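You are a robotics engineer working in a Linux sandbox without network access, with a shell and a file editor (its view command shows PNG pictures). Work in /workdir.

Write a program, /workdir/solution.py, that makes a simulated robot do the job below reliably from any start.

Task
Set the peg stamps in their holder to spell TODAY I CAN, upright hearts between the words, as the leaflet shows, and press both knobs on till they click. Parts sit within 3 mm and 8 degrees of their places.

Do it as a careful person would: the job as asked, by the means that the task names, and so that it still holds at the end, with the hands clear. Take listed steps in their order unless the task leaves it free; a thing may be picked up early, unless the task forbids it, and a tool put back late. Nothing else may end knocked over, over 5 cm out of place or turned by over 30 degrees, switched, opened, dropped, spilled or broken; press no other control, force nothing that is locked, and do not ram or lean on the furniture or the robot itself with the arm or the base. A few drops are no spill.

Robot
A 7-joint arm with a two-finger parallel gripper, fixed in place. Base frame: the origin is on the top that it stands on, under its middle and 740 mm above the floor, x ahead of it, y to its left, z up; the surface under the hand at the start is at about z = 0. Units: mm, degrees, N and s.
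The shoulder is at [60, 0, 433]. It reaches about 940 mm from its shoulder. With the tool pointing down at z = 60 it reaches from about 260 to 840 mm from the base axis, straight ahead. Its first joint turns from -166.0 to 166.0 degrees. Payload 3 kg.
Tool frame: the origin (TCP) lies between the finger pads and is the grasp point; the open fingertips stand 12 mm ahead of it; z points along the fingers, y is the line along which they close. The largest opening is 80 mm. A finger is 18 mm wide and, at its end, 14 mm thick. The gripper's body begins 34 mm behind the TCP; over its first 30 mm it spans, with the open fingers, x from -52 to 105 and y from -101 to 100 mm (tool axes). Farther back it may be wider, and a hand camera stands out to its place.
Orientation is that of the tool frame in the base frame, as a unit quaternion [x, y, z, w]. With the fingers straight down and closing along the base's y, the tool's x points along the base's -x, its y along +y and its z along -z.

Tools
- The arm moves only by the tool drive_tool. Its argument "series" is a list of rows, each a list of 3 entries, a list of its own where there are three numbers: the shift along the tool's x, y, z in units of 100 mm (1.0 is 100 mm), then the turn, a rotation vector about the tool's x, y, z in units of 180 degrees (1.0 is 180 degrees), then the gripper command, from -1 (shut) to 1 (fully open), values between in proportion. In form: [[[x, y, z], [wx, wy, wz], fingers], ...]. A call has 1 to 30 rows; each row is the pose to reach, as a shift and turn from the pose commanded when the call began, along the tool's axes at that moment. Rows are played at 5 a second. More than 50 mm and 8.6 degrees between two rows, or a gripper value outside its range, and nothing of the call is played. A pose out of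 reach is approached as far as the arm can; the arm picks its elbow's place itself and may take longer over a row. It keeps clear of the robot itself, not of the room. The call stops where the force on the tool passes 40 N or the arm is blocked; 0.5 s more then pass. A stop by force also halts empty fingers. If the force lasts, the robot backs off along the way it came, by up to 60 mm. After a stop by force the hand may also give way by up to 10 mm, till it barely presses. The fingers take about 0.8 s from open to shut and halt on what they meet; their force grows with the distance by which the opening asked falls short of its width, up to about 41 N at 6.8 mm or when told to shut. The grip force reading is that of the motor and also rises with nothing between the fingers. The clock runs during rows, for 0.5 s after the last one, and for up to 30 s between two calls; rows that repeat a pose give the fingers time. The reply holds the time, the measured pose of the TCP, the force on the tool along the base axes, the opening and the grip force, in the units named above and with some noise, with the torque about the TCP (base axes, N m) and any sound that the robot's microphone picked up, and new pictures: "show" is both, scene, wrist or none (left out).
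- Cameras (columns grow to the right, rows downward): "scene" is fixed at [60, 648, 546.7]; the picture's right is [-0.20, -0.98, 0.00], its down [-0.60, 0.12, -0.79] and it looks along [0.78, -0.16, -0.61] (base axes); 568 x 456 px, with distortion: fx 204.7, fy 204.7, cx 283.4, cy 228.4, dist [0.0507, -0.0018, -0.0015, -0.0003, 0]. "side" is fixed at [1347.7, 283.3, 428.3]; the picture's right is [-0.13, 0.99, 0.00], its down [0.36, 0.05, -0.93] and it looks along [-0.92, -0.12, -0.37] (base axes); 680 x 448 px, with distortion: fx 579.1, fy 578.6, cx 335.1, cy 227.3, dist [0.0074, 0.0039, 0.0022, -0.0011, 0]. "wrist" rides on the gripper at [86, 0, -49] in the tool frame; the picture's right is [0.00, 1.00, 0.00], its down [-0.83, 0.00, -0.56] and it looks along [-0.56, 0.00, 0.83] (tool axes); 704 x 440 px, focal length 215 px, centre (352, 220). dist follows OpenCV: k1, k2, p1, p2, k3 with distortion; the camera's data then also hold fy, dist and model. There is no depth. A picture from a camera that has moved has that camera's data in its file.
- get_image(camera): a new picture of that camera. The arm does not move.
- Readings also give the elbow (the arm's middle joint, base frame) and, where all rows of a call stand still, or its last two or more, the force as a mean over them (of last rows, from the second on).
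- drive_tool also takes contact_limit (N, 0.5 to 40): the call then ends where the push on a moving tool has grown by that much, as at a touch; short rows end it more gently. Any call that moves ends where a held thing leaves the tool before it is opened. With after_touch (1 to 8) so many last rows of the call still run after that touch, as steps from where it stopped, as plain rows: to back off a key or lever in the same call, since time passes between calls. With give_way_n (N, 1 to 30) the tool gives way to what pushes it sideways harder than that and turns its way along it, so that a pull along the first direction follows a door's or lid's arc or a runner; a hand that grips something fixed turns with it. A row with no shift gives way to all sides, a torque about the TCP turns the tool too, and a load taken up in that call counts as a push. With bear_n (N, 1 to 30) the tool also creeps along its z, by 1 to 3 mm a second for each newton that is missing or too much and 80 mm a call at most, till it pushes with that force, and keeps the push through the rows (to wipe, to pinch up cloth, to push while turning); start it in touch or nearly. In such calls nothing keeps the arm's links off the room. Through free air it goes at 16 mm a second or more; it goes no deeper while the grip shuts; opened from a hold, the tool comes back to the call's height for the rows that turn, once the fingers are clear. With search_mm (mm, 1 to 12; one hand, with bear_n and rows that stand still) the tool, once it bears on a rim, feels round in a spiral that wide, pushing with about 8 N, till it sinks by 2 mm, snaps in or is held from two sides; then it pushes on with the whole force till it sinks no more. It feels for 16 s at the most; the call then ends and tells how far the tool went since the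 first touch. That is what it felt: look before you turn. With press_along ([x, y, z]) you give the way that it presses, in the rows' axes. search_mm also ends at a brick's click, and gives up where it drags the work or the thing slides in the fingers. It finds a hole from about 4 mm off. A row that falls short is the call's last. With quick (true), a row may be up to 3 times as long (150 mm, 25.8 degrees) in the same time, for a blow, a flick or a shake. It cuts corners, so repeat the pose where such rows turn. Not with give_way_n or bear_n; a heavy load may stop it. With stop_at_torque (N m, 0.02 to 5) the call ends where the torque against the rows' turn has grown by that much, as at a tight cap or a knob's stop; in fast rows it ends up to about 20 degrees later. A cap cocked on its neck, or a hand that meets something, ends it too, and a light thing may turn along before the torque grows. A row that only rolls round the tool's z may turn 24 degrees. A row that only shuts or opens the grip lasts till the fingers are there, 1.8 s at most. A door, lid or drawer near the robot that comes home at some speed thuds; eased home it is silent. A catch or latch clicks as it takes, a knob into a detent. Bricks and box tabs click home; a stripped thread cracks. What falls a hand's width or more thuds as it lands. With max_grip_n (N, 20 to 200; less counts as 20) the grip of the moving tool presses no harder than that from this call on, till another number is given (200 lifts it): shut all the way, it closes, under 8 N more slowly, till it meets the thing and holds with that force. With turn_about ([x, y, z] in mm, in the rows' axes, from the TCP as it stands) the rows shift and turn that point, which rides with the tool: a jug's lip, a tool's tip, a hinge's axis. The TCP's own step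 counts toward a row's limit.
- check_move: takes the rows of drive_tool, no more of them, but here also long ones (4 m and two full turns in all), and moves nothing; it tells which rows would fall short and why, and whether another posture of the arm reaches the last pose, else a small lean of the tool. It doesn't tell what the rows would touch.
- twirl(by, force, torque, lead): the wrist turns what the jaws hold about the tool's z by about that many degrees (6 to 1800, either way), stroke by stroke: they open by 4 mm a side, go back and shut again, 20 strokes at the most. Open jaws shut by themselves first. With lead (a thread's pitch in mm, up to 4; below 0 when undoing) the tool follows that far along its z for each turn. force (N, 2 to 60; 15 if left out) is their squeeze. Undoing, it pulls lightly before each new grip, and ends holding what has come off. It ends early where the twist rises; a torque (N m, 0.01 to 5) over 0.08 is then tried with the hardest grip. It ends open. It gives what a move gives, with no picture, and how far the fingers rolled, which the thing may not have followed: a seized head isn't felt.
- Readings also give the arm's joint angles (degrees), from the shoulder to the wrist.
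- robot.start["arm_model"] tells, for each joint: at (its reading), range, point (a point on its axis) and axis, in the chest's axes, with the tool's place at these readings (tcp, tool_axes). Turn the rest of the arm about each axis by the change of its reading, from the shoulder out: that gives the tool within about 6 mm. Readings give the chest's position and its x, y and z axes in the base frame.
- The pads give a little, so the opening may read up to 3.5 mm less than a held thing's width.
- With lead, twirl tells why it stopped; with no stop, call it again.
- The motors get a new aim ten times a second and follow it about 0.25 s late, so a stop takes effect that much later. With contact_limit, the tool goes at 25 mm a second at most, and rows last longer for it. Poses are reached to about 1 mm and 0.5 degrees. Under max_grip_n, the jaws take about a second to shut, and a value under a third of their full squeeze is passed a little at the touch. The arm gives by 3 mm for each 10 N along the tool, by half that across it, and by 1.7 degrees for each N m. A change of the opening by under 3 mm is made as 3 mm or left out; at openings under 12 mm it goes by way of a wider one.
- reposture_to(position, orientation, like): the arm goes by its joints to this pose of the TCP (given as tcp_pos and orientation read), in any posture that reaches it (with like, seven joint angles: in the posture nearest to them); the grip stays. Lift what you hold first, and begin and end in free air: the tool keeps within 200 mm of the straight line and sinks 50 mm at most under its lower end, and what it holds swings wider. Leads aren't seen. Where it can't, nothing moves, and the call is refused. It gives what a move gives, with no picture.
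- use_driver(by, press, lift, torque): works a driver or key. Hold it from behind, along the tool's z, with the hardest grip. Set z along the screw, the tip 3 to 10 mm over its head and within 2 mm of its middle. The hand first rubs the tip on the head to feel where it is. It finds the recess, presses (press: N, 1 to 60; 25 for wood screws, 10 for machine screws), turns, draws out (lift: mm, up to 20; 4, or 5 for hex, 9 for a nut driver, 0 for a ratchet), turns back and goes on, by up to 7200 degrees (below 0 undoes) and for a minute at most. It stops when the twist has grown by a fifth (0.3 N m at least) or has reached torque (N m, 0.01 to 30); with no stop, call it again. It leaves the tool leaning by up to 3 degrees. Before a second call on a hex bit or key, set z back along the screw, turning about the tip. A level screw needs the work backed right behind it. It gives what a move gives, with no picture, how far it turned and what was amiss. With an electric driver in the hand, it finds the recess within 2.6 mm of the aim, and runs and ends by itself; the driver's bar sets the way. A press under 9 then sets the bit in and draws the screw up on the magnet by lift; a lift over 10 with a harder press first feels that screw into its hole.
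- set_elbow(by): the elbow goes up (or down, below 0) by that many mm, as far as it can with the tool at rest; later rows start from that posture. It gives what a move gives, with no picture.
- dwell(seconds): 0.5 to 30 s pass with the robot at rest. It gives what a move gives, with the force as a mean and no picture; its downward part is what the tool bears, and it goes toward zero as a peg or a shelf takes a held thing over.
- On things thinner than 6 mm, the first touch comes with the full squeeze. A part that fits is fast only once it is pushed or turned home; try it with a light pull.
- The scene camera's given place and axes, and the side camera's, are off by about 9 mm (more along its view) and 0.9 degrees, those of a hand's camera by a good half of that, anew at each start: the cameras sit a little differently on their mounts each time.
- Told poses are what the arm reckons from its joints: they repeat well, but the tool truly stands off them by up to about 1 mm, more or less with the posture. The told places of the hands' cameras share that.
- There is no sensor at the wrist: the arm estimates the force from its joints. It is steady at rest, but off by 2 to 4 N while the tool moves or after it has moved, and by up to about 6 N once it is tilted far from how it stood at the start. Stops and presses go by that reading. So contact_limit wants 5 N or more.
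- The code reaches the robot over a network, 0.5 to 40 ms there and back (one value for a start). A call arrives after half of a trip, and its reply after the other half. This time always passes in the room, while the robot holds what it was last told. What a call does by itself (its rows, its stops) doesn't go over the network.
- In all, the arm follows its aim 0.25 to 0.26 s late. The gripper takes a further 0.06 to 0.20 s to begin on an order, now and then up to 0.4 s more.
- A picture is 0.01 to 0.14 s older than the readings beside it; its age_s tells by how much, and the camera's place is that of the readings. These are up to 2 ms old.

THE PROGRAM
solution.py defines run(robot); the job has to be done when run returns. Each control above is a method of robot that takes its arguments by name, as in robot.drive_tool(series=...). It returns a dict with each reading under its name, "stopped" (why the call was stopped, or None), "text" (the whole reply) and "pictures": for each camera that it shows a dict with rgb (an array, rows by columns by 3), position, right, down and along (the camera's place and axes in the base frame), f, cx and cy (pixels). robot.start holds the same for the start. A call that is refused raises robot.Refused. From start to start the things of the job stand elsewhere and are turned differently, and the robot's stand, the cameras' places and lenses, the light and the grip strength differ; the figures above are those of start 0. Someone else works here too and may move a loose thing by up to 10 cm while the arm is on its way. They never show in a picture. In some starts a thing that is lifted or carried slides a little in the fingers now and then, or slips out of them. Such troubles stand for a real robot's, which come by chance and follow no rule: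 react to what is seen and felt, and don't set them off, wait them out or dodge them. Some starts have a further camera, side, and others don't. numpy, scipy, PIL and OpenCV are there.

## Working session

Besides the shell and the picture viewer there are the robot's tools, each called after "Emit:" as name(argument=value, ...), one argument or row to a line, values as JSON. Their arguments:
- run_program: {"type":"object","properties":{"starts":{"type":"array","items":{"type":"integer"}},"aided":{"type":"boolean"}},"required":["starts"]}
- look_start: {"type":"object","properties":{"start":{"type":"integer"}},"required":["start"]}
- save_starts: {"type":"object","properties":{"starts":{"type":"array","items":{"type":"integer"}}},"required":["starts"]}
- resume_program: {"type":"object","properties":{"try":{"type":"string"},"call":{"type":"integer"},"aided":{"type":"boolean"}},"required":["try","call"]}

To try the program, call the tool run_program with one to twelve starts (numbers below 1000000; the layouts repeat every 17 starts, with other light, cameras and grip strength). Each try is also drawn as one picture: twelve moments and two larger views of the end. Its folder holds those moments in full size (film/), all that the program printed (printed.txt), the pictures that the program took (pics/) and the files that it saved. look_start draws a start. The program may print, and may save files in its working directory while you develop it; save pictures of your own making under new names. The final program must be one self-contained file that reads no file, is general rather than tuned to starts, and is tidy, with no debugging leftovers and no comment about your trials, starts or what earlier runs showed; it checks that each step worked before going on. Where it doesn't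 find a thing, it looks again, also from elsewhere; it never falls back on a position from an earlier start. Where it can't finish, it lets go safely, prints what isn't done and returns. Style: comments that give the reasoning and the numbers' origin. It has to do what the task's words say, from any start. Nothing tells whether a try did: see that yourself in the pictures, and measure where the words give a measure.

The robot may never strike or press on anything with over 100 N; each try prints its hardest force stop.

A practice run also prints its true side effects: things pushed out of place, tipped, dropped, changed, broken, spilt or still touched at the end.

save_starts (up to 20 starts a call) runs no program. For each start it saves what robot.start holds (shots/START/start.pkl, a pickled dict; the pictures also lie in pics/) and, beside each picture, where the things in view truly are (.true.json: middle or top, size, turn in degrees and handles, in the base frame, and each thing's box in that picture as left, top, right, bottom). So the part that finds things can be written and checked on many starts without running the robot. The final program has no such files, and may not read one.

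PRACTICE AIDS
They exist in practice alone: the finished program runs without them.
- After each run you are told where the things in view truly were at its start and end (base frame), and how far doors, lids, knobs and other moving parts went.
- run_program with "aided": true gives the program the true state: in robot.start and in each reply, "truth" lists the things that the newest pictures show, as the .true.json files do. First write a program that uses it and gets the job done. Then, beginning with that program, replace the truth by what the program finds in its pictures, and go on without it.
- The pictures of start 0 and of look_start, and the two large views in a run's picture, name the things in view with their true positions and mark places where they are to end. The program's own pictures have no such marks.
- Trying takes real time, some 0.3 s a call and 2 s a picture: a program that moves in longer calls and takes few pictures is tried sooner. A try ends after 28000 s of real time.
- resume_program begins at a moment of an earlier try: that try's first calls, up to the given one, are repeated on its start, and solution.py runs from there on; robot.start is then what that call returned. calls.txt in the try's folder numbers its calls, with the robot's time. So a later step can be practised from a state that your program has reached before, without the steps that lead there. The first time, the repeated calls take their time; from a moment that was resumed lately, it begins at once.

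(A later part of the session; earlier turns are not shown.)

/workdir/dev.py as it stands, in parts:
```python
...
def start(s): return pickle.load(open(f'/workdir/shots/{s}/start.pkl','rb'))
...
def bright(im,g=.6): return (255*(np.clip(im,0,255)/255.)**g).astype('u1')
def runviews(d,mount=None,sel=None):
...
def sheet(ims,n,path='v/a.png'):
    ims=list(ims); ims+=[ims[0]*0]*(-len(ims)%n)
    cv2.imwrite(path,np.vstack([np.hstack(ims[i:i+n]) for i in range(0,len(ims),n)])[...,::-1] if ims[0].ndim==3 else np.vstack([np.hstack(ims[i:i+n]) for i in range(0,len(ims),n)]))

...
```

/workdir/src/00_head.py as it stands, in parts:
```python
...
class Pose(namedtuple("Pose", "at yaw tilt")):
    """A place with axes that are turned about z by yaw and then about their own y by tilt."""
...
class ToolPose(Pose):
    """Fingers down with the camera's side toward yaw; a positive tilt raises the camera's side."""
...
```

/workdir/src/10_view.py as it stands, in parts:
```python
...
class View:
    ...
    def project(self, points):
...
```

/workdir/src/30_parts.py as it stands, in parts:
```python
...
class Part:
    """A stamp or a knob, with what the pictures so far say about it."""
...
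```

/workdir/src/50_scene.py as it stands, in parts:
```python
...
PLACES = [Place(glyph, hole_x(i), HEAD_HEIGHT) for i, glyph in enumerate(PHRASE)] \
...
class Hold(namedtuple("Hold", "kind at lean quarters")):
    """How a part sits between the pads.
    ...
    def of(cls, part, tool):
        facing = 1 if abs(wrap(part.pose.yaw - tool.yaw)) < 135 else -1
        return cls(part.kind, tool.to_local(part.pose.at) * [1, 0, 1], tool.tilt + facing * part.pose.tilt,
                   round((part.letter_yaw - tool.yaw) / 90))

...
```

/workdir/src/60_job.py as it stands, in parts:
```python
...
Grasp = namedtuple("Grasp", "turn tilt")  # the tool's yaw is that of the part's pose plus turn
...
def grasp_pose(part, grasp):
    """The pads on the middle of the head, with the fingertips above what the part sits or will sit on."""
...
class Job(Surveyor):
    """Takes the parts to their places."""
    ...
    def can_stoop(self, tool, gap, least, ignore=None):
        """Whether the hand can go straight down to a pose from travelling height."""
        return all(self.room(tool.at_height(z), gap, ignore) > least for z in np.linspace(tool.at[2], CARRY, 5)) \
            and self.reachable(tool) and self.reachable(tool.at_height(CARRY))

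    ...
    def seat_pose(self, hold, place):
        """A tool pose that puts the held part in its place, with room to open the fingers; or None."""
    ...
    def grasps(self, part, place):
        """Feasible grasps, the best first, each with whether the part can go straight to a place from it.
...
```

Emit:
run_program(
  starts=[3,0,1,4,6,7,8,10],
  aided=true,
)

```text
start 3: the program ran to its end; ended at 858 s after 514 calls; force stops 0; side effects: none; picture: runs/012_start3/film.png
truly, at the start (base frame, mm): stamp holder middle [426.0, 334.0, 19.0], turned 46.0 degrees; letter t stamp middle [624.0, 475.0, 22.0], turned -173.0 degrees; letter o stamp middle [241.0, 166.0, 22.0], turned 50.0 degrees; letter d stamp middle [384.0, 112.0, 22.0], turned -121.0 degrees; letter a stamp middle [739.0, 477.0, 22.0], turned 40.0 degrees; letter y stamp middle [342.0, 68.0, 22.0], turned 46.0 degrees; heart stamp middle [243.0, 67.0, 22.0], turned -134.0 degrees; letter i stamp middle [689.0, 525.0, 22.0], turned 51.0 degrees; heart stamp middle [634.0, 369.0, 22.0], turned 46.0 degrees; letter c stamp middle [267.0, 116.0, 22.0], turned -22.0 degrees; letter a stamp middle [186.0, 104.0, 22.0], turned -127.0 degrees; letter n stamp middle [590.0, 524.0, 22.0], turned 42.0 degrees; holder knob middle [474.0, 204.0, 22.0], turned 46.0 degrees; holder knob middle [567.0, 304.0, 22.0], turned -176.0 degrees; letter b stamp middle [293.0, 18.0, 22.0], turned 46.0 degrees; stamping board middle [451.0, 310.0, 3.0], turned 46.0 degrees
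truly, at the end (base frame, mm): stamp holder middle [426.0, 334.0, 19.0], turned 46.0 degrees; letter t stamp middle [339.0, 245.0, 23.0], turned 46.0 degrees; letter o stamp middle [203.0, 340.0, 12.0], turned 31.0 degrees; letter d stamp middle [384.0, 112.0, 22.0], turned -121.0 degrees; letter a stamp middle [739.0, 477.0, 22.0], turned 40.0 degrees; letter y stamp middle [342.0, 68.0, 22.0], turned 46.0 degrees; heart stamp middle [243.0, 67.0, 22.0], turned -134.0 degrees; letter i stamp middle [689.0, 525.0, 22.0], turned 51.0 degrees; heart stamp middle [634.0, 369.0, 22.0], turned 46.0 degrees; letter c stamp middle [267.0, 116.0, 22.0], turned -22.0 degrees; letter a stamp middle [186.0, 104.0, 22.0], turned -127.0 degrees; letter n stamp middle [590.0, 524.0, 22.0], turned 42.0 degrees; holder knob middle [474.0, 204.0, 22.0], turned 46.0 degrees; holder knob middle [567.0, 304.0, 22.0], turned -176.0 degrees; letter b stamp middle [293.0, 18.0, 22.0], turned 46.0 degrees; stamping board middle [451.0, 310.0, 3.0], turned 46.0 degrees
Looking again: the O is not where it was.
Looking again: the part has slipped out of the fingers.
Taking stock again: no O is on the map.
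Taking stock again: no O is on the map.
Taking stock again: no O is on the map.
Taking stock again: no O is on the map.
Taking stock again: no O is on the map.
Taking stock again: no O is on the map.
Taking stock again: no O is on the map.
Taking stock again: no O is on the map.
Not done: the O is not in its place; the D is not in its place; the A is not in its place; the Y is not in its place; the heart is not in its place; the I is not in its place; the heart is not in its place; the C is not in its place; the A is not in its place; the N is not in its place; the knob is not in its place; the knob is not in its place.

start 0: the program ran to its end; ended at 480 s after 365 calls; force stops 0; side effects: none; picture: runs/012_start0/film.png
truly, at the start (base frame, mm): stamp holder middle [527.0, 105.0, 19.0], turned -178.0 degrees; letter t stamp middle [276.0, 152.0, 22.0], turned -178.0 degrees; letter o stamp middle [778.0, 97.0, 22.0], turned -174.0 degrees; letter d stamp middle [693.0, 235.0, 22.0], turned -88.0 degrees; letter a stamp middle [204.0, 220.0, 22.0], turned 176.0 degrees; letter y stamp middle [773.0, 237.0, 22.0], turned -178.0 degrees; heart stamp middle [846.0, 169.0, 22.0], turned 2.0 degrees; letter i stamp middle [206.0, 150.0, 22.0], turned -173.0 degrees; heart stamp middle [354.0, 224.0, 22.0], turned -178.0 degrees; letter c stamp middle [776.0, 167.0, 22.0], turned 92.0 degrees; letter a stamp middle [848.0, 99.0, 22.0], turned -175.0 degrees; letter n stamp middle [271.0, 98.0, 22.0], turned -65.0 degrees; holder knob middle [584.0, 231.0, 22.0], turned -178.0 degrees; holder knob middle [464.0, 228.0, 22.0], turned -178.0 degrees; stamping board middle [526.0, 140.0, 3.0], turned -178.0 degrees; letter e stamp middle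 [274.0, 222.0, 22.0], turned -171.0 degrees
truly, at the end (base frame, mm): stamp holder middle [527.0, 103.0, 19.0], turned -179.0 degrees; letter t stamp middle [652.0, 106.0, 23.0], turned -179.0 degrees; letter o stamp middle [626.0, 106.0, 23.0], turned -178.0 degrees; letter d stamp middle [602.0, 105.0, 23.0], turned -178.0 degrees; letter a stamp middle [426.0, 101.0, 23.0], turned -178.0 degrees; letter y stamp middle [551.0, 103.0, 23.0], turned -179.0 degrees; heart stamp middle [476.0, 102.0, 23.0], turned -178.0 degrees; letter i stamp middle [502.0, 103.0, 23.0], turned -178.0 degrees; heart stamp middle [527.0, 104.0, 23.0], turned -178.0 degrees; letter c stamp middle [451.0, 102.0, 23.0], turned -178.0 degrees; letter a stamp middle [576.0, 104.0, 23.0], turned -178.0 degrees; letter n stamp middle [402.0, 100.0, 23.0], turned 2.0 degrees; holder knob middle [689.0, 107.0, 38.0], turned 179.0 degrees; holder knob middle [365.0, 99.0, 38.0], turned 173.0 degrees; letter e stamp middle [274.0, 222.0, 22.0], turned -171.0 degrees; letter r stamp middle [208.0, 80.0, 22.0], turned -178.0 degrees
Done: the holder reads TODAY I CAN and both knobs have clicked.

start 1: the program ran to its end; ended at 489 s after 368 calls; force stops 0; side effects: none; picture: runs/012_start1/film.png
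truly, at the start (base frame, mm): stamp holder middle [555.0, 112.0, 19.0], turned 178.0 degrees; letter t stamp middle [296.0, 164.0, 22.0], turned -93.0 degrees; letter o stamp middle [793.0, 95.0, 22.0], turned 86.0 degrees; letter d stamp middle [702.0, 232.0, 22.0], turned -90.0 degrees; letter a stamp middle [239.0, 245.0, 22.0], turned 172.0 degrees; letter y stamp middle [812.0, 237.0, 22.0], turned 48.0 degrees; heart stamp middle [877.0, 158.0, 22.0], turned -2.0 degrees; letter i stamp middle [237.0, 175.0, 22.0], turned -177.0 degrees; heart stamp middle [389.0, 241.0, 22.0], turned 178.0 degrees; letter c stamp middle [807.0, 160.0, 22.0], turned 88.0 degrees; letter a stamp middle [875.0, 88.0, 22.0], turned -179.0 degrees; letter n stamp middle [305.0, 104.0, 22.0], turned 174.0 degrees; holder knob middle [591.0, 224.0, 22.0], turned 65.0 degrees; holder knob middle [499.0, 238.0, 22.0], turned 178.0 degrees; prompt stamp leaflet middle [494.0, -176.0, 133.0], turned 179.0 degrees; stamping board middle [556.0, 147.0, 3.0], turned 178.0 degrees
truly, at the end (base frame, mm): stamp holder middle [554.0, 111.0, 19.0], turned 178.0 degrees; letter t stamp middle [680.0, 107.0, 23.0], turned 178.0 degrees; letter o stamp middle [654.0, 108.0, 23.0], turned 178.0 degrees; letter d stamp middle [629.0, 109.0, 23.0], turned 179.0 degrees; letter a stamp middle [454.0, 114.0, 23.0], turned 179.0 degrees; letter y stamp middle [580.0, 110.0, 23.0], turned 178.0 degrees; heart stamp middle [504.0, 112.0, 23.0], turned 179.0 degrees; letter i stamp middle [530.0, 112.0, 23.0], turned 178.0 degrees; heart stamp middle [554.0, 111.0, 23.0], turned 178.0 degrees; letter c stamp middle [480.0, 114.0, 23.0], turned 178.0 degrees; letter a stamp middle [604.0, 109.0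, 23.0], turned 179.0 degrees; letter n stamp middle [429.0, 114.0, 23.0], turned 179.0 degrees; holder knob middle [392.0, 116.0, 38.0], turned -8.0 degrees; holder knob middle [716.0, 106.0, 38.0], turned -137.0 degrees; letter r stamp middle [235.0, 105.0, 22.0], turned 178.0 degrees; letter e stamp middle [309.0, 243.0, 22.0], turned -175.0 degrees
Looking again: the part has slipped out of the fingers.
Done: the holder reads TODAY I CAN and both knobs have clicked.

start 4: the program ran to its end; ended at 489 s after 364 calls; force stops 0; side effects: none; picture: runs/012_start4/film.png
truly, at the start (base frame, mm): stamp holder middle [503.0, -242.0, 19.0], turned 132.0 degrees; letter t stamp middle [377.0, -19.0, 22.0], turned 132.0 degrees; letter o stamp middle [658.0, -438.0, 22.0], turned 136.0 degrees; letter d stamp middle [702.0, -295.0, 22.0], turned -73.0 degrees; letter a stamp middle [382.0, 80.0, 22.0], turned 126.0 degrees; letter y stamp middle [762.0, -345.0, 22.0], turned 132.0 degrees; heart stamp middle [757.0, -444.0, 22.0], turned -48.0 degrees; letter i stamp middle [349.0, 35.0, 22.0], turned -20.0 degrees; heart stamp middle [482.0, -32.0, 22.0], turned 132.0 degrees; letter c stamp middle [710.0, -392.0, 22.0], turned 42.0 degrees; letter a stamp middle [705.0, -490.0, 22.0], turned 135.0 degrees; letter n stamp middle [334.0, -54.0, 22.0], turned 174.0 degrees; holder knob middle [636.0, -203.0, 22.0], turned 132.0 degrees; holder knob middle [530.0, -112.0, 22.0], turned 111.0 degrees; prompt stamp leaflet middle [238.0, -452.0, 133.0], turned 131.0 degrees; stamping board middle [529.0, -219.0, 3.0], turned 132.0 degrees
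truly, at the end (base frame, mm): stamp holder middle [502.0, -242.0, 19.0], turned 132.0 degrees; letter t stamp middle [586.0, -335.0, 23.0], turned 132.0 degrees; letter o stamp middle [569.0, -317.0, 23.0], turned 132.0 degrees; letter d stamp middle [552.0, -298.0, 23.0], turned 132.0 degrees; letter a stamp middle [435.0, -168.0, 23.0], turned 131.0 degrees; letter y stamp middle [518.0, -261.0, 23.0], turned 132.0 degrees; heart stamp middle [469.0, -206.0, 23.0], turned 132.0 degrees; letter i stamp middle [485.0, -223.0, 23.0], turned -48.0 degrees; heart stamp middle [503.0, -242.0, 23.0], turned 132.0 degrees; letter c stamp middle [452.0, -187.0, 23.0], turned 133.0 degrees; letter a stamp middle [535.0, -279.0, 23.0], turned 132.0 degrees; letter n stamp middle [419.0, -149.0, 23.0], turned 132.0 degrees; holder knob middle [610.0, -363.0, 38.0], turned 125.0 degrees; holder knob middle [394.0, -122.0, 38.0], turned 91.0 degrees; letter b stamp middle [809.0, -397.0, 22.0], turned 132.0 degrees; stamping board middle [529.0, -219.0, 3.0], turned 132.0 degrees
Looking again: the stamp is not seen in its place.
Done: the holder reads TODAY I CAN and both knobs have clicked.

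start 6: the program ran to its end; ended at 516 s after 399 calls; force stops 0; side effects: none; picture: runs/012_start6/film.png
truly, at the start (base frame, mm): stamp holder middle [497.0, -254.0, 19.0], turned 135.0 degrees; letter t stamp middle [358.0, -40.0, 22.0], turned 135.0 degrees; letter o stamp middle [664.0, -440.0, 22.0], turned 139.0 degrees; letter d stamp middle [706.0, -285.0, 22.0], turned -135.0 degrees; letter a stamp middle [357.0, 59.0, 22.0], turned 129.0 degrees; letter y stamp middle [763.0, -341.0, 22.0], turned 135.0 degrees; heart stamp middle [766.0, -416.0, 22.0], turned -56.0 degrees; letter i stamp middle [308.0, 10.0, 22.0], turned 140.0 degrees; heart stamp middle [464.0, -46.0, 22.0], turned 135.0 degrees; letter c stamp middle [714.0, -391.0, 22.0], turned 45.0 degrees; letter a stamp middle [714.0, -490.0, 22.0], turned 138.0 degrees; letter n stamp middle [308.0, -89.0, 22.0], turned 131.0 degrees; holder knob middle [632.0, -200.0, 22.0], turned -24.0 degrees; holder knob middle [531.0, -107.0, 22.0], turned -166.0 degrees; stamping board middle [522.0, -229.0, 3.0], turned 135.0 degrees; letter e stamp middle [407.0, 10.0, 22.0], turned 142.0 degrees
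truly, at the end (base frame, mm): stamp holder middle [497.0, -254.0, 19.0], turned 135.0 degrees; letter t stamp middle [586.0, -342.0, 23.0], turned 136.0 degrees; letter o stamp middle [568.0, -324.0, 23.0], turned 136.0 degrees; letter d stamp middle [550.0, -307.0, 23.0], turned 136.0 degrees; letter a stamp middle [426.0, -184.0, 23.0], turned 135.0 degrees; letter y stamp middle [515.0, -272.0, 23.0], turned 135.0 degrees; heart stamp middle [461.0, -220.0, 23.0], turned 135.0 degrees; letter i stamp middle [479.0, -237.0, 23.0], turned 135.0 degrees; heart stamp middle [497.0, -254.0, 23.0], turned 135.0 degrees; letter c stamp middle [443.0, -201.0, 23.0], turned 135.0 degrees; letter a stamp middle [533.0, -289.0, 23.0], turned 136.0 degrees; letter n stamp middle [407.0, -166.0, 23.0], turned 135.0 degrees; holder knob middle [612.0, -368.0, 38.0], turned -41.0 degrees; holder knob middle [381.0, -140.0, 38.0], turned 177.0 degrees; letter r stamp middle [259.0, -40.0, 22.0], turned 135.0 degrees; letter e stamp middle [407.0, 10.0, 22.0], turned 142.0 degrees
Looking again: the part has slipped out of the fingers.
Looking again: the part has slipped out of the fingers.
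Looking again: the stamp is not seen in its place.
Looking again: the part has slipped out of the fingers.
Done: the holder reads TODAY I CAN and both knobs have clicked.

start 7: the program ran to its end; ended at 421 s after 333 calls; force stops 0; side effects: none; picture: runs/012_start7/film.png
truly, at the start (base frame, mm): stamp holder middle [533.0, 124.0, 19.0], turned 175.0 degrees; letter t stamp middle [309.0, 210.0, 22.0], turned -45.0 degrees; letter o stamp middle [781.0, 87.0, 22.0], turned 179.0 degrees; letter d stamp middle [713.0, 234.0, 22.0], turned -95.0 degrees; letter a stamp middle [225.0, 277.0, 22.0], turned 169.0 degrees; letter y stamp middle [793.0, 227.0, 22.0], turned 175.0 degrees; heart stamp middle [848.0, 171.0, 22.0], turned -84.0 degrees; letter i stamp middle [219.0, 207.0, 22.0], turned 180.0 degrees; heart stamp middle [375.0, 264.0, 22.0], turned 175.0 degrees; letter c stamp middle [787.0, 157.0, 22.0], turned 85.0 degrees; letter a stamp middle [851.0, 81.0, 22.0], turned 178.0 degrees; letter n stamp middle [283.0, 131.0, 22.0], turned 171.0 degrees; holder knob middle [604.0, 243.0, 22.0], turned 175.0 degrees; holder knob middle [476.0, 239.0, 22.0], turned 100.0 degrees; stamping board middle [536.0, 159.0, 3.0], turned 175.0 degrees; prompt stamp leaflet middle [440.0, -183.0, 133.0], turned -180.0 degrees
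truly, at the end (base frame, mm): stamp holder middle [533.0, 124.0, 19.0], turned 175.0 degrees; letter t stamp middle [657.0, 113.0, 23.0], turned 175.0 degrees; letter o stamp middle [633.0, 115.0, 23.0], turned 174.0 degrees; letter d stamp middle [607.0, 117.0, 23.0], turned 174.0 degrees; letter a stamp middle [434.0, 132.0, 23.0], turned 174.0 degrees; letter y stamp middle [558.0, 122.0, 23.0], turned 175.0 degrees; heart stamp middle [483.0, 128.0, 23.0], turned 175.0 degrees; letter i stamp middle [508.0, 126.0, 23.0], turned 174.0 degrees; heart stamp middle [534.0, 123.0, 23.0], turned 175.0 degrees; letter c stamp middle [458.0, 130.0, 23.0], turned 174.0 degrees; letter a stamp middle [582.0, 119.0, 23.0], turned 175.0 degrees; letter n stamp middle [408.0, 135.0, 23.0], turned 175.0 degrees; holder knob middle [694.0, 110.0, 38.0], turned 155.0 degrees; holder knob middle [372.0, 138.0, 38.0], turned 83.0 degrees; letter r stamp middle [213.0, 137.0, 22.0], turned 175.0 degrees; letter e stamp middle [295.0, 270.0, 22.0], turned -178.0 degrees
Done: the holder reads TODAY I CAN and both knobs have clicked.

start 8: the program ran to its end; ended at 1998 s after 1626 calls; force stops 0; side effects: none; picture: runs/012_start8/film.png
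truly, at the start (base frame, mm): stamp holder middle [523.0, 224.0, 19.0], turned 176.0 degrees; letter t stamp middle [277.0, 296.0, 22.0], turned 176.0 degrees; letter o stamp middle [771.0, 191.0, 22.0], turned 180.0 degrees; letter d stamp middle [701.0, 337.0, 22.0], turned -94.0 degrees; letter a stamp middle [195.0, 381.0, 22.0], turned 116.0 degrees; letter y stamp middle [781.0, 331.0, 22.0], turned 176.0 degrees; heart stamp middle [851.0, 275.0, 22.0], turned 63.0 degrees; letter i stamp middle [207.0, 301.0, 22.0], turned -179.0 degrees; heart stamp middle [362.0, 361.0, 22.0], turned 176.0 degrees; letter c stamp middle [763.0, 274.0, 22.0], turned -127.0 degrees; letter a stamp middle [841.0, 186.0, 22.0], turned 179.0 degrees; letter n stamp middle [272.0, 227.0, 22.0], turned 172.0 degrees; holder knob middle [591.0, 344.0, 22.0], turned 176.0 degrees; holder knob middle [472.0, 353.0, 22.0], turned 176.0 degrees; letter e stamp middle [282.0, 366.0, 22.0], turned -177.0 degrees; letter r stamp middle [202.0, 232.0, 22.0], turned 176.0 degrees
truly, at the end (base frame, mm): stamp holder middle [523.0, 224.0, 19.0], turned 176.0 degrees; letter t stamp middle [648.0, 215.0, 23.0], turned 176.0 degrees; letter o stamp middle [695.0, 130.0, 22.0], turned 176.0 degrees; letter d stamp middle [701.0, 337.0, 22.0], turned -94.0 degrees; letter a stamp middle [195.0, 381.0, 22.0], turned 116.0 degrees; letter y stamp middle [781.0, 331.0, 22.0], turned 176.0 degrees; heart stamp middle [851.0, 275.0, 22.0], turned 63.0 degrees; letter i stamp middle [207.0, 301.0, 22.0], turned -179.0 degrees; heart stamp middle [362.0, 361.0, 22.0], turned 176.0 degrees; letter c stamp middle [763.0, 274.0, 22.0], turned -127.0 degrees; letter a stamp middle [841.0, 186.0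, 22.0], turned 179.0 degrees; letter n stamp middle [272.0, 227.0, 22.0], turned 172.0 degrees; holder knob middle [591.0, 344.0, 22.0], turned 176.0 degrees; holder knob middle [472.0, 353.0, 22.0], turned 176.0 degrees; stamping board middle [525.0, 259.0, 3.0], turned 176.0 degrees; letter b stamp middle [851.0, 326.0, 22.0], turned 176.0 degrees
Looking again: the O is not where it was.
Taking stock again: the O does not get to its place.
Looking again: the part has slipped out of the fingers.
Taking stock again: the O does not get to its place.
Taking stock again: the O does not get to its place.
Taking stock again: the O does not get to its place.
Taking stock again: the O does not get to its place.
Taking stock again: the O does not get to its place.
Taking stock again: the O does not get to its place.
Looking again: the part has slipped out of the fingers.
Taking stock again: the O does not get to its place.
Not done: the O is not in its place; the D is not in its place; the A is not in its place; the Y is not in its place; the heart is not in its place; the I is not in its place; the heart is not in its place; the C is not in its place; the A is not in its place; the N is not in its place; the knob is not in its place; the knob is not in its place.

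start 10: the program ran to its end; ended at 626 s after 438 calls; force stops 0; side effects: none; picture: runs/012_start10/film.png
truly, at the start (base frame, mm): stamp holder middle [437.0, 325.0, 19.0], turned 42.0 degrees; letter t stamp middle [660.0, 452.0, 22.0], turned 42.0 degrees; letter o stamp middle [224.0, 172.0, 22.0], turned 34.0 degrees; letter d stamp middle [394.0, 119.0, 22.0], turned 132.0 degrees; letter a stamp middle [759.0, 446.0, 22.0], turned 36.0 degrees; letter y stamp middle [330.0, 81.0, 22.0], turned 72.0 degrees; heart stamp middle [250.0, 67.0, 22.0], turned -78.0 degrees; letter i stamp middle [712.0, 498.0, 22.0], turned 47.0 degrees; heart stamp middle [646.0, 370.0, 22.0], turned 56.0 degrees; letter c stamp middle [288.0, 117.0, 22.0], turned -48.0 degrees; letter a stamp middle [189.0, 123.0, 22.0], turned 45.0 degrees; letter n stamp middle [613.0, 504.0, 22.0], turned 38.0 degrees; holder knob middle [476.0, 192.0, 22.0], turned 42.0 degrees; holder knob middle [566.0, 273.0, 22.0], turned 42.0 degrees; stamping board middle [461.0, 299.0, 3.0], turned 42.0 degrees; letter b stamp middle [283.0, 19.0, 22.0], turned 42.0 degrees
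truly, at the end (base frame, mm): stamp holder middle [432.0, 322.0, 19.0], turned 42.0 degrees; letter t stamp middle [340.0, 239.0, 23.0], turned 42.0 degrees; letter o stamp middle [359.0, 255.0, 23.0], turned 42.0 degrees; letter d stamp middle [377.0, 272.0, 23.0], turned 42.0 degrees; letter a stamp middle [507.0, 390.0, 23.0], turned 43.0 degrees; letter y stamp middle [414.0, 306.0, 23.0], turned 43.0 degrees; heart stamp middle [469.0, 355.0, 23.0], turned 43.0 degrees; letter i stamp middle [450.0, 339.0, 23.0], turned -138.0 degrees; heart stamp middle [432.0, 323.0, 23.0], turned 42.0 degrees; letter c stamp middle [488.0, 373.0, 23.0], turned 43.0 degrees; letter a stamp middle [395.0, 289.0, 23.0], turned 43.0 degrees; letter n stamp middle [525.0, 406.0, 23.0], turned 43.0 degrees; holder knob middle [312.0, 214.0, 38.0], turned -107.0 degrees; holder knob middle [552.0, 431.0, 38.0], turned 56.0 degrees; letter b stamp middle [283.0, 19.0, 22.0], turned 42.0 degrees; stamping board middle [461.0, 299.0, 3.0], turned 42.0 degrees
Looking again: the stamp is not seen in its place.
Taking stock again: there is no way to take hold of the I.
Done: the holder reads TODAY I CAN and both knobs have clicked.
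```

```bash
cd /workdir && cat > lg.sh <<'E'
#!/bin/bash
grep -v '^  mv\|^  pic\|^  straight\|^knob?' /workdir/runs/$1/log.txt | cut -c1-${2:-260}
E
chmod +x lg.sh; ./lg.sh 012_start3 420 | sed -n 6,45p; grep -n -B4 -A3 "left the tool" runs/012_start3/log.txt | cut -c1-220
```

```text
cal [-1.15 -1.42 -2.13  0.82  0.23 -0.02] Pose(at=array([426.52, 334.25,  22.  ]), yaw=46.1291631453041, tilt=0.0) [1.   0.99 1.   0.99]
holder Pose(at=array([426.37, 334.13,  22.  ]), yaw=46.184125150566125, tilt=0.0) 1.0
around [('*', [634.0, 370.0, 22.0], 47, 0), ('E', [691.0, 427.0, 22.0], 53, 0), ('I', [689.0, 526.0, 22.0], 51, 0), ('N', [590.0, 524.0, 22.0], 42, 0), ('R', [638.0, 574.0, 22.0], 46, 0), ('T', [625.0, 475.0, 22.0], 186, 0)] 16
stock [('*', [634.0, 370.0, 37.0], 47), ('knob', [474.0, 205.0, 37.0], 7), ('knob', [567.0, 305.0, 37.0], -1), ('D', [385.0, 112.0, 37.0], 239), ('E', [691.0, 427.0, 37.0], 53), ('I', [689.0, 526.0, 37.0], 51), ('N', [590.0, 524.0, 37.0], 42), ('A', [740.0, 477.0, 37.0], 41), ('R', [638.0, 574.0, 37.0], 46), ('A', [186.0, 103.0, 37.0], 233), ('C', [268.0, 116.0, 37.0], 338), ('Y', [342.0, 68.0, 37.0], 46), ('*', [243
pick T Pose(at=array([624.54, 475.02,  37.  ]), yaw=96.47779684518297, tilt=0.0) Grasp(turn=270, tilt=0) True
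  true held letter t stamp [-0.31  0.16  0.5 ] yaw 0 tilt 0 exp 0
held [-0.85  0.05  0.06] -0.3 0.97
  true held letter t stamp [ 0.38 -0.36 -0.  ] yaw 0 tilt 0 exp 0
held [-1.63  0.1   0.45] -1.4 0.91
holder Pose(at=array([426.15, 335.19,  22.  ]), yaw=46.114145306286055, tilt=0.0) 0.89
seat Place(name='T', x=-125.0, z=16.0) short -0.1 [-0.17 -0.18 -0.1 ]
holder Pose(at=array([425.45, 334.42,  22.  ]), yaw=46.11758386626253, tilt=0.0) 0.87
seated ('T', array([-0.22,  0.28,  0.  ]), np.float64(0.3257820205230004))
pick O Pose(at=array([241.03, 165.06,  37.  ]), yaw=49.9615522193129, tilt=0.0) Grasp(turn=180, tilt=10) True
LOST the O is not where it was
around [('A', [186.0, 104.0, 22.0], 233, 0), ('C', [268.0, 117.0, 22.0], 338, 0), ('*', [243.0, 67.0, 22.0], 226, 0), ('O', [222.0, 232.0, 22.0], 64, 0)] 16
pick O Pose(at=array([222.08, 231.52,  37.  ]), yaw=63.80600313096317, tilt=0.0) Grasp(turn=270, tilt=0) False
  true held letter o stamp [ 0.59 -0.41  0.5 ] yaw 0 tilt 0 exp 0
held [-0.63  0.27  0.39] -0.6 0.97
  true held letter o stamp [ 0.01 -0.47  0.2 ] yaw 0 tilt 0 exp 0
held [-0.49  0.04  0.41] -1.0 0.82
aside ToolPose(at=array([282.61, 307.14,  34.7 ]), yaw=339.02891757569347, tilt=-0.2231783691677894) (0, np.float64(0.0)) -0.2
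pick O Pose(at=array([282.77, 307.08,  37.  ]), yaw=429.02891757569347, tilt=0.0) Grasp(turn=270, tilt=0) False
  true held letter o stamp [0.16 0.18 0.5 ] yaw 0 tilt 0 exp 0
held [-0.67  0.37  0.28] -0.2 1.0
  true held letter o stamp [-0.09 -0.02  0.1 ] yaw 0 tilt 0 exp 0
held [-0.7   0.1   0.24] -0.8 0.79
aside ToolPose(at=array([282.48, 307.19,  34.5 ]), yaw=339.02891757569347, tilt=-0.2250875439470894) (0, np.float64(0.0)) -0.3
pick O Pose(at=array([282.77, 307.08,  37.  ]), yaw=789.0289175756934, tilt=0.0) Grasp(turn=270, tilt=0) False
  true held letter o stamp [-0.11  0.32  0.5 ] yaw 0 tilt 0 exp 0
held [-1.12  0.21  0.25] -0.6 1.0
  true held letter o stamp [-0.52 -0.14  0.5 ] yaw 0 tilt 0 exp 0
held [-0.95  0.22  0.36] -1.0 0.81
aside ToolPose(at=array([282.67, 307.11,  34.  ]), yaw=339.02891757569347, tilt=-0.20474058949673904) (0, np.float64(0.0)) 0.0
pick O Pose(at=array([282.77, 307.08,  37.  ]), yaw=1149.0289175756934, tilt=0.0) Grasp(turn=270, tilt=0) False
  true held letter o stamp [-0.19  0.13  0.5 ] yaw 0 tilt 0 exp 0
held [-0.64  0.32  0.51] -0.2 1.0
LOST the part has slipped out of the fingers
fallen? knob [303.19 214.47  17.5 ] [(0.4, 135.0, 90.0), (0.38, 120.0, 90.0), (0.35, 210.0, 90.0), (0.35, 315.0, 90.0), (0.35, 180.0, 150.0), (0.34, 150.0, 120.0), (0.34, 105.0, 90.0), (0.33, 150.0, 90.0)] [0.32, 0.25, 0.29, 0.28, 0.29, 0.25, 0.26, 0.32] Pose(at=array([291.32, 232.67,  15.49]), yaw=125.15444166156166, tilt=95.11060131280892)
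fallen? knob [372.21 297.92  17.5 ] [(0.5, 240.0, 90.0), (0.47, 45.0, 60.0), (0.46, 240.0, 60.0), (0.42, 255.0, 120.0), (0.41, 225.0, 60.0), (0.41, 135.0, 120.0), (0.4, 135.0, 90.0), (0.39, 240.0, 120.0)] [0.3, 0.3, 0.27, 0.25, 0.3, 0.33, 0.23, 0.22] Pose(at=array([372.44, 289.9 ,  18.51]), yaw=136.1771181609506, tilt=113.30317378645789)
183-  mv t207 [282.3 307.2  34.5] -20.1 0.0 err [-0.4 -0.3 -0.5] F [-0.8, 0.0, -0.7] gap 22.4 35.9 q [54, 38, -6, 148, -33, -7, -78]   
184-  pic 32
185-  true held letter o stamp [-0.19  0.13  0.5 ] yaw 0 tilt 0 exp 0
186-held [-0.64  0.32  0.51] -0.2 1.0
187:  mv t208 [282.3 307.2  80. ] -20.1 0.0 err [ 0.5 -0.4  0.2] F [0.3, -0.4, -1.0] gap 0.0 26.1 q [47, 28, -1, 152, -34, -1, -79]  stopped in row 3: the held thing left the tool; the commanded pose is  
188-LOST the part has slipped out of the fingers
189-  mv t209 [268.2 312.2 100.9] -20.4 0.0 err [-0.4 -0.2 -0.1] F [-0.9, -1.0, -0.8] gap 79.7 0.0 q [46, 24, 2, 154, -33, 2, -78]   
190-  pic 33
```

```bash
cd /workdir && ./lg.sh 012_start8 300 | sed -n 8,60p
```

```text
stock [('*', [361.0, 360.0, 37.0], 175), ('D', [701.0, 336.0, 37.0], 265), ('knob', [471.0, 353.0, 37.0], -1), ('knob', [591.0, 344.0, 37.0], 3), ('C', [762.0, 273.0, 37.0], 234), ('Y', [781.0, 331.0, 37.0], 176), ('O', [771.0, 191.0, 37.0], 180), ('B', [850.0, 326.0, 37.0], 176), ('*', [851.0, 275.
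pick T Pose(at=array([276.91, 296.15,  37.  ]), yaw=176.1528908415921, tilt=0.0) Grasp(turn=180, tilt=0) True
  true held letter t stamp [ 0.4  -0.16  0.5 ] yaw 0 tilt 0 exp 0
held [-0.14 -0.    0.11] -0.6 1.0
  true held letter t stamp [ 0.65 -0.15 -0.3 ] yaw 0 tilt 0 exp 0
held [-0.36  0.19  0.46] -1.4 0.93
holder Pose(at=array([522.39, 223.82,  22.  ]), yaw=175.83059077030921, tilt=0.0) 0.99
seat Place(name='T', x=-125.0, z=16.0) short 0.2 [0.25 0.26 0.2 ]
holder Pose(at=array([522.51, 223.86,  22.  ]), yaw=175.8521378596835, tilt=0.0) 0.89
seated ('T', array([ 0.57, -0.22,  0.  ]), np.float64(0.19098431831395146))
pick O Pose(at=array([770.56, 191.19,  37.  ]), yaw=179.82524052240012, tilt=0.0) Grasp(turn=180, tilt=0) True
LOST the O is not where it was
around [('C', [763.0, 274.0, 22.0], 233, 0), ('A', [841.0, 186.0, 22.0], 179, 0), ('O', [725.0, 140.0, 22.0], 183, 0)] 16
pick O Pose(at=array([724.77, 140.09,  37.  ]), yaw=182.74668336371974, tilt=0.0) Grasp(turn=270, tilt=0) False
  true held letter o stamp [ 0.16 -0.19  0.5 ] yaw 0 tilt 0 exp 0
held [-0.17  0.23 -0.14] -0.1 0.99
  true held letter o stamp [0.47 0.1  0.4 ] yaw 0 tilt 0 exp 0
held [-0.08 -0.17  0.38] -1.0 0.99
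aside ToolPose(at=array([695.53, 130.37,  34.8 ]), yaw=86.56112107945127, tilt=0.16198764813001257) (0, np.float64(0.0)) -0.2
pick O Pose(at=array([695.5, 129.9,  37. ]), yaw=176.56112107945125, tilt=0.0) Grasp(turn=270, tilt=0) False
  true held letter o stamp [0.53 0.34 0.5 ] yaw 1 tilt 0 exp 0
held [-0.16 -0.25 -0.05] -0.2 1.0
  true held letter o stamp [-0.25  0.09  0.2 ] yaw 1 tilt 0 exp 0
held [-0.57 -0.05 -0.08] -0.8 0.95
aside ToolPose(at=array([695.5 , 129.76,  34.5 ]), yaw=86.56112107945127, tilt=-0.0783214448623656) (0, np.float64(0.0)) 0.0
pick O Pose(at=array([695.5, 129.9,  37. ]), yaw=176.56112107945125, tilt=0.0) Grasp(turn=270, tilt=0) False
  true held letter o stamp [ 0.3  -0.37  0.5 ] yaw 0 tilt 0 exp 0
held [-0.55  0.18  0.03] -0.8 0.99
  true held letter o stamp [ 0.36  0.23 -0.3 ] yaw 0 tilt 0 exp 0
held [-0.75 -0.02  0.42] -1.5 0.96
aside ToolPose(at=array([695.49, 129.68,  34.4 ]), yaw=86.56112107945127, tilt=-0.16195170489153937) (0, np.float64(0.0)) 0.0
pick O Pose(at=array([695.5, 129.9,  37. ]), yaw=176.56112107945125, tilt=0.0) Grasp(turn=270, tilt=0) False
  true held letter o stamp [ 0.08 -0.48  0.5 ] yaw 1 tilt 0 exp 0
held [-0.31  0.1   0.02] -0.3 0.96
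  true held letter o stamp [-0.02 -0.08 -0.3 ] yaw 0 tilt 0 exp 0
held [-0.94 -0.18  0.76] -0.9 0.93
aside ToolPose(at=array([695.48, 129.56,  34.2 ]), yaw=86.56112107945127, tilt=-0.08294142189202172) (0, np.float64(0.0)) 0.0
pick O Pose(at=array([695.5, 129.9,  37. ]), yaw=176.56112107945125, tilt=0.0) Grasp(turn=270, tilt=0) False
  true held letter o stamp [0.53 0.11 0.5 ] yaw -1 tilt 0 exp 0
held [ 0.11  0.28 -0.17] 0.8 0.95
  true held letter o stamp [ 0.24 -0.11  0.1 ] yaw -1 tilt 0 exp 0
held [-0.34 -0.05  0.62] -0.2 0.97
aside ToolPose(at=array([695.52, 130.24,  34.7 ]), yaw=86.56112107945127, tilt=-0.16205956734929416) (0, np.float64(0.0)) 0.2
pick O Pose(at=array([695.5, 129.9,  37. ]), yaw=176.56112107945125, tilt=0.0) Grasp(turn=270, tilt=0) False
  true held letter o stamp [-0.1   0.31  0.5 ] yaw 1 tilt 0 exp 0
held [-0.59 -0.02  0.18] 0.0 1.0
  true held letter o stamp [-0.13 -0.8  -0.2 ] yaw 1 tilt 0 exp 0
held [-0.84  0.14  0.37] -0.6 0.91
aside ToolPose(at=array([695.49, 129.72,  34.  ]), yaw=86.56112107945127, tilt=-0.07770017780836824) (0, np.float64(0.0)) 0.1
pick O Pose(at=array([695.5, 129.9,  37. ]), yaw=176.56112107945125, tilt=0.0) Grasp(turn=270, tilt=0) False
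  true held letter o stamp [-0.34 -0.52  0.5 ] yaw 0 tilt 0 exp 0
held [-0.91  0.03  0.16] -0.1 1.0
  true held letter o stamp [-0.29  0.18  0.2 ] yaw 0 tilt 0 exp 0
```

```bash
cd /workdir && cat >> dev.py <<'E'
class Stub:
    class Refused(Exception): pass
    def __init__(s,st): s.start=st
def fakejob(s,rec):
    j=Job(Stub(start(s))); j.calibrated=True; j.mount=rec['mount']; j.gains=rec['gains']
    j.scene.board=Pose(*rec['board']); j.scene.holder=Pose(*rec['holder']); j.scene.leaflet_sides=(1,)
    return j
def rec(d,i): return pickle.load(open(f'/workdir/runs/{d}/v{i:03d}.pkl','rb'))
E
cat > t19.py <<'E'
from dev import *
r=rec('012_start8',22); j=fakejob(8,r)
j.scene.filled={PLACES[0]}
m=np.zeros((12,4)); m[1,0]=m[1,2]=.95
p=Part('stamp',Pose([695.5,129.9,37],176.56),1.2,m); j.scene.loose=[p]
j.arm.pose=ToolPose([695.5,129.9,80],86.56)
print(p.name,p.letter_yaw)
print(list(islice(j.grasps(p,PLACES[1]),4)))
for t in (0,180):
    tool=grasp_pose(p,Grasp(t,0)); h=Hold.of(p,tool); print(h,j.can_stoop(tool,35,3,p),j.seat_pose(h,PLACES[1]))
E
python3 t19.py; grep -n "around\|stock" runs/012_start8/log.txt | cut -c1-900 | head -5
```

```text
O 176.56
[(Grasp(turn=270, tilt=0), False), (Grasp(turn=270, tilt=10), False), (Grasp(turn=282, tilt=0), False), (Grasp(turn=90, tilt=20), False)]
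Hold(kind='stamp', at=array([ 0. ,  0. , -2.5]), lean=0.0, quarters=0) False ToolPose(at=array([622.25, 216.63,  35.5 ]), yaw=175.8521378596835, tilt=0.0)
Hold(kind='stamp', at=array([ 0. ,  0. , -2.5]), lean=0.0, quarters=-2) False ToolPose(at=array([622.25, 216.63,  35.5 ]), yaw=175.8521378596835, tilt=0.0)
61:stock [('*', [361.0, 360.0, 37.0], 175), ('D', [701.0, 336.0, 37.0], 265), ('knob', [471.0, 353.0, 37.0], -1), ('knob', [591.0, 344.0, 37.0], 3), ('C', [762.0, 273.0, 37.0], 234), ('Y', [781.0, 331.0, 37.0], 176), ('O', [771.0, 191.0, 37.0], 180), ('B', [850.0, 326.0, 37.0], 176), ('*', [851.0, 275.0, 37.0], 423), ('A', [840.0, 186.0, 37.0], 179), ('I', [207.0, 301.0, 37.0], 181), ('T', [277.0, 296.0, 37.0], 176), ('R', [202.0, 231.0, 37.0], 176), ('E', [282.0, 366.0, 37.0], 183), ('N', [272.0, 226.0, 37.0], 172), ('A', [195.0, 381.0, 37.0], 476)] []
102:around [('C', [763.0, 274.0, 22.0], 233, 0), ('A', [841.0, 186.0, 22.0], 179, 0), ('O', [725.0, 140.0, 22.0], 183, 0)] 16
341:stock [('D', [701.0, 336.0, 37.0], 266), ('*', [361.0, 360.0, 37.0], 175), ('knob', [592.0, 344.0, 37.0], 7), ('knob', [471.0, 353.0, 37.0], 1), ('Y', [781.0, 331.0, 37.0], 176), ('C', [763.0, 274.0, 37.0], 233), ('B', [851.0, 326.0, 37.0], 176), ('A', [841.0, 186.0, 37.0], 178), ('*', [851.0, 274.0, 37.0], 422), ('I', [207.0, 301.0, 37.0], 181), ('N', [272.0, 226.0, 37.0], 172), ('E', [282.0, 366.0, 37.0], 183), ('R', [202.0, 231.0, 37.0], 175), ('A', [195.0, 381.0, 37.0], 476), ('O', [695.0, 130.0, 37.0], 177)] ['T']
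401:around [('O', [695.0, 130.0, 22.0], 176, 0)] 16
610:stock [('*', [362.0, 360.0, 37.0], 175), ('D', [701.0, 336.0, 37.0], 266), ('knob', [471.0, 353.0, 37.0], 0), ('knob', [592.0, 344.0, 37.0], 6), ('Y', [781.0, 331.0, 37.0], 176), ('C', [763.0, 274.0, 37.0], 233), ('B', [851.0, 326.0, 37.0], 176), ('*', [851.0, 274.0, 37.0], 422), ('A', [840.0, 186.0, 37.0], 179), ('I', [207.0, 301.0, 37.0], 180), ('N', [272.0, 226.0, 37.0], 172), ('R', [202.0, 231.0, 37.0], 176), ('E', [282.0, 366.0, 37.0], 183), ('A', [195.0, 381.0, 37.0], 476), ('O', [695.0, 130.0, 37.0], 177)] ['T']
```

```bash
cd /workdir && for s in 1 6 8; do echo == $s; grep -B3 -A14 "LOST the part has" runs/012_start$s/log.txt | grep -v "^  pic\|^knob\|^  straight\|^held" | cut -c1-330 | grep -v "^  mv.*gap 79\|^  mv.*gap 80"; done
```

```text
== 1
  true held holder knob [-0.18  0.48  0.5 ] yaw -33 tilt 0 exp 0
  mv t366 [590.8 223.9  80. ] 188.9 0.0 err [-0.3  0.5 -0.9] F [0.1, 0.2, -0.1] gap 0.0 20.4 q [20, 42, 3, 117, -5, 22, 17]  stopped in row 3: the held thing left the tool; the commanded pose is  
LOST the part has slipped out of the fingers
  mv t367 [605.9 226.8 100.9] 188.8 0.0 err [0.1 0.1 0.4] F [0.2, -1.7, -1.5] gap 72.3 2.3 q [19, 40, 3, 115, -4, 25, 17]   
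fallen? knob [589.27 253.02  17.5 ] [(0.85, 90.0, 90.0), (0.81, 90.0, 60.0), (0.78, 75.0, 120.0), (0.78, 105.0, 60.0), (0.77, 75.0, 90.0), (0.75, 45.0, 150.0), (0.75, 60.0, 150.0), (0.73, 60.0, 120.0)] [0.85, 0.84, 0.55, 0.83, 0.81, 0.43, 0.44, 0.49] Pose(at=array([587.54, 259.95,  24.33]), yaw=93.0763301316309, tilt=70.81311472
around [('knob', [497.0, 238.0, 22.0], -11, 0), ('knob', [588.0, 245.0, 19.0], 93, 71)] 16
== 6
  mv t170 [ 646.7 -275.5   80. ] 64.3 0.0 err [-0.5 -0.5 -0.3] F [-0.1, -2.2, -1.7] gap 22.4 30.1 q [-20, 50, -5, 100, 7, 31, 86]   
  mv t172 [ 619.7 -284.1   79.9] 134.8 0.0 err [-0.1  0.5 -0. ] F [-0.9, 0.1, 0.3] gap 22.4 29.8 q [-35, 48, 8, 105, -12, 28, 26]   
  mv t174 [ 592.8 -292.8   79.8] 205.4 0.1 err [5.9 1.6 0.1] F [1.5, 0.5, -1.0] gap 0.0 21.6 q [-47, 48, 18, 108, -28, 29, -21]  stopped in row 8: the held thing left the tool; the commanded pose is  
LOST the part has slipped out of the fingers
--
  true held letter y stamp [ 0.33 -0.99  0.5 ] yaw 0 tilt 0 exp 0
  mv t238 [ 763.1 -339.5   80. ] -45.1 10.0 err [-0.3  0.4  1.1] F [-1.4, 2.0, -2.2] gap 0.0 21.5 q [-25, 68, -1, 66, -4, 37, -157]  stopped in row 3: the held thing left the tool; the commanded pose is  
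LOST the part has slipped out of the fingers
around [('C', [714.0, -390.0, 22.0], 405, 0), ('*', [767.0, -415.0, 22.0], 304, 0), ('B', [813.0, -390.0, 22.0], 136, 0), ('Y', [764.0, -340.0, 22.0], 135, 0)] 16
pick Y Pose(at=array([ 763.77, -340.02,   37.  ]), yaw=134.61398776528227, tilt=0.0) Grasp(turn=180, tilt=10) True
  mv t251 [ 763.3 -339.5   80. ] -45.4 10.0 err [ 0.2 -0.4  0.2] F [-0.2, 0.6, -0.1] gap 35.1 0.0 q [-26, 68, 0, 65, -6, 37, -156]   
  mv t253 [ 763.3 -339.2   59.9] -45.1 10.0 err [-0.3 -0.   0.6] F [0.7, -1.3, -1.0] gap 35.1 0.1 q [-26, 71, 0, 63, -6, 37, -156]   
--
  mv t340 [ 766.1 -413.8   80. ] -56.9 20.0 err [-0.2 -0.  -0.1] F [1.3, 1.1, 0.4] gap 22.4 30.2 q [-32, 75, 3, 55, -21, 33, -138]   
  mv t341 [ 636.2 -330.8   81.1] -128.9 20.0 err [ 92.7 -58.3  -0.8] F [-0.4, -0.1, -1.7] gap 0.0 23.5 q [-25, 66, -5, 71, -20, 32, -112]  stopped in row 3: the held thing left the tool; the commanded pose is  
LOST the part has slipped out of the fingers
around [('B', [813.0, -390.0, 22.0], 135, 0), ('C', [714.0, -390.0, 22.0], 405, 0), ('*', [759.0, -410.0, 22.0], 298, 0)] 16
pick * Pose(at=array([ 758.67, -410.42,   37.  ]), yaw=207.55299899007346, tilt=0.0) Grasp(turn=90, tilt=20) True
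  mv t358 [ 753.5 -401.2   85.7] -84.5 14.5 err [ 0.1 -0.3  0.8] F [-0.1, 0.0, -0.6] gap 35.6 0.1 q [-28, 75, 0, 50, -17, 48, -113]   
  mv t359 [ 758.  -409.2   80. ] -62.4 20.0 err [ 0.2 -0.1 -0.2] F [0.7, -0.2, 0.0] gap 35.6 0.0 q [-31, 73, 2, 59, -23, 34, -130]   
== 8
  true held letter o stamp [1.   0.19 0.5 ] yaw 0 tilt 0 exp 0
  mv t386 [695.5 130.   80. ] 85.9 0.0 err [-0.2 -0.5 -0.4] F [2.4, -2.1, -0.6] gap 0.0 16.6 q [17, 50, -6, 100, 8, 31, 100]  stopped in row 3: the held thing left the tool; the commanded pose is  
LOST the part has slipped out of the fingers
around [('O', [695.0, 130.0, 22.0], 176, 0)] 16
pick O Pose(at=array([695.24, 130.31,  37.  ]), yaw=176.24363998888504, tilt=0.0) Grasp(turn=270, tilt=0) False
--
  true held letter o stamp [ 1.11 -0.41  0.5 ] yaw 0 tilt 1 exp 0
  mv t1979 [695.4 129.9  80. ] 86.3 0.0 err [-0.6 -0.4  0.1] F [2.0, -1.0, -0.1] gap 0.0 16.7 q [22, 50, -10, 100, 15, 31, 96]  stopped in row 3: the held thing left the tool; the commanded pose is  
LOST the part has slipped out of the fingers
around [('O', [695.0, 130.0, 22.0], 176, 0)] 16
TROUBLE the O does not get to its place
```

```bash
cd /workdir && cat > t20.py <<'E'
from dev import *
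ids=[32,33,34,35]
V=runviews('012_start3',sel=ids)
for i in ids: print([(t['name'],t['centre'],t['yaw'],t['tilt']) for t in V[i].rec['truth'] if ' o ' in t['name']], V[i].project([203,340,12]))
sheet([bright(V[i].rgb,.8) for i in ids],2)
E
python3 t20.py
```

```text
[('letter o stamp', [282.0, 307.0, 22.0], 70.0, 0)] [346.98 365.7 ]
[('letter o stamp', [203.0, 340.0, 12.0], 31.0, 90)] [348.69 279.52]
[('letter o stamp', [203.0, 340.0, 12.0], 31.0, 90)] [254.26 235.21]
[('letter o stamp', [203.0, 340.0, 12.0], 31.0, 90)] [445.35 240.92]
```

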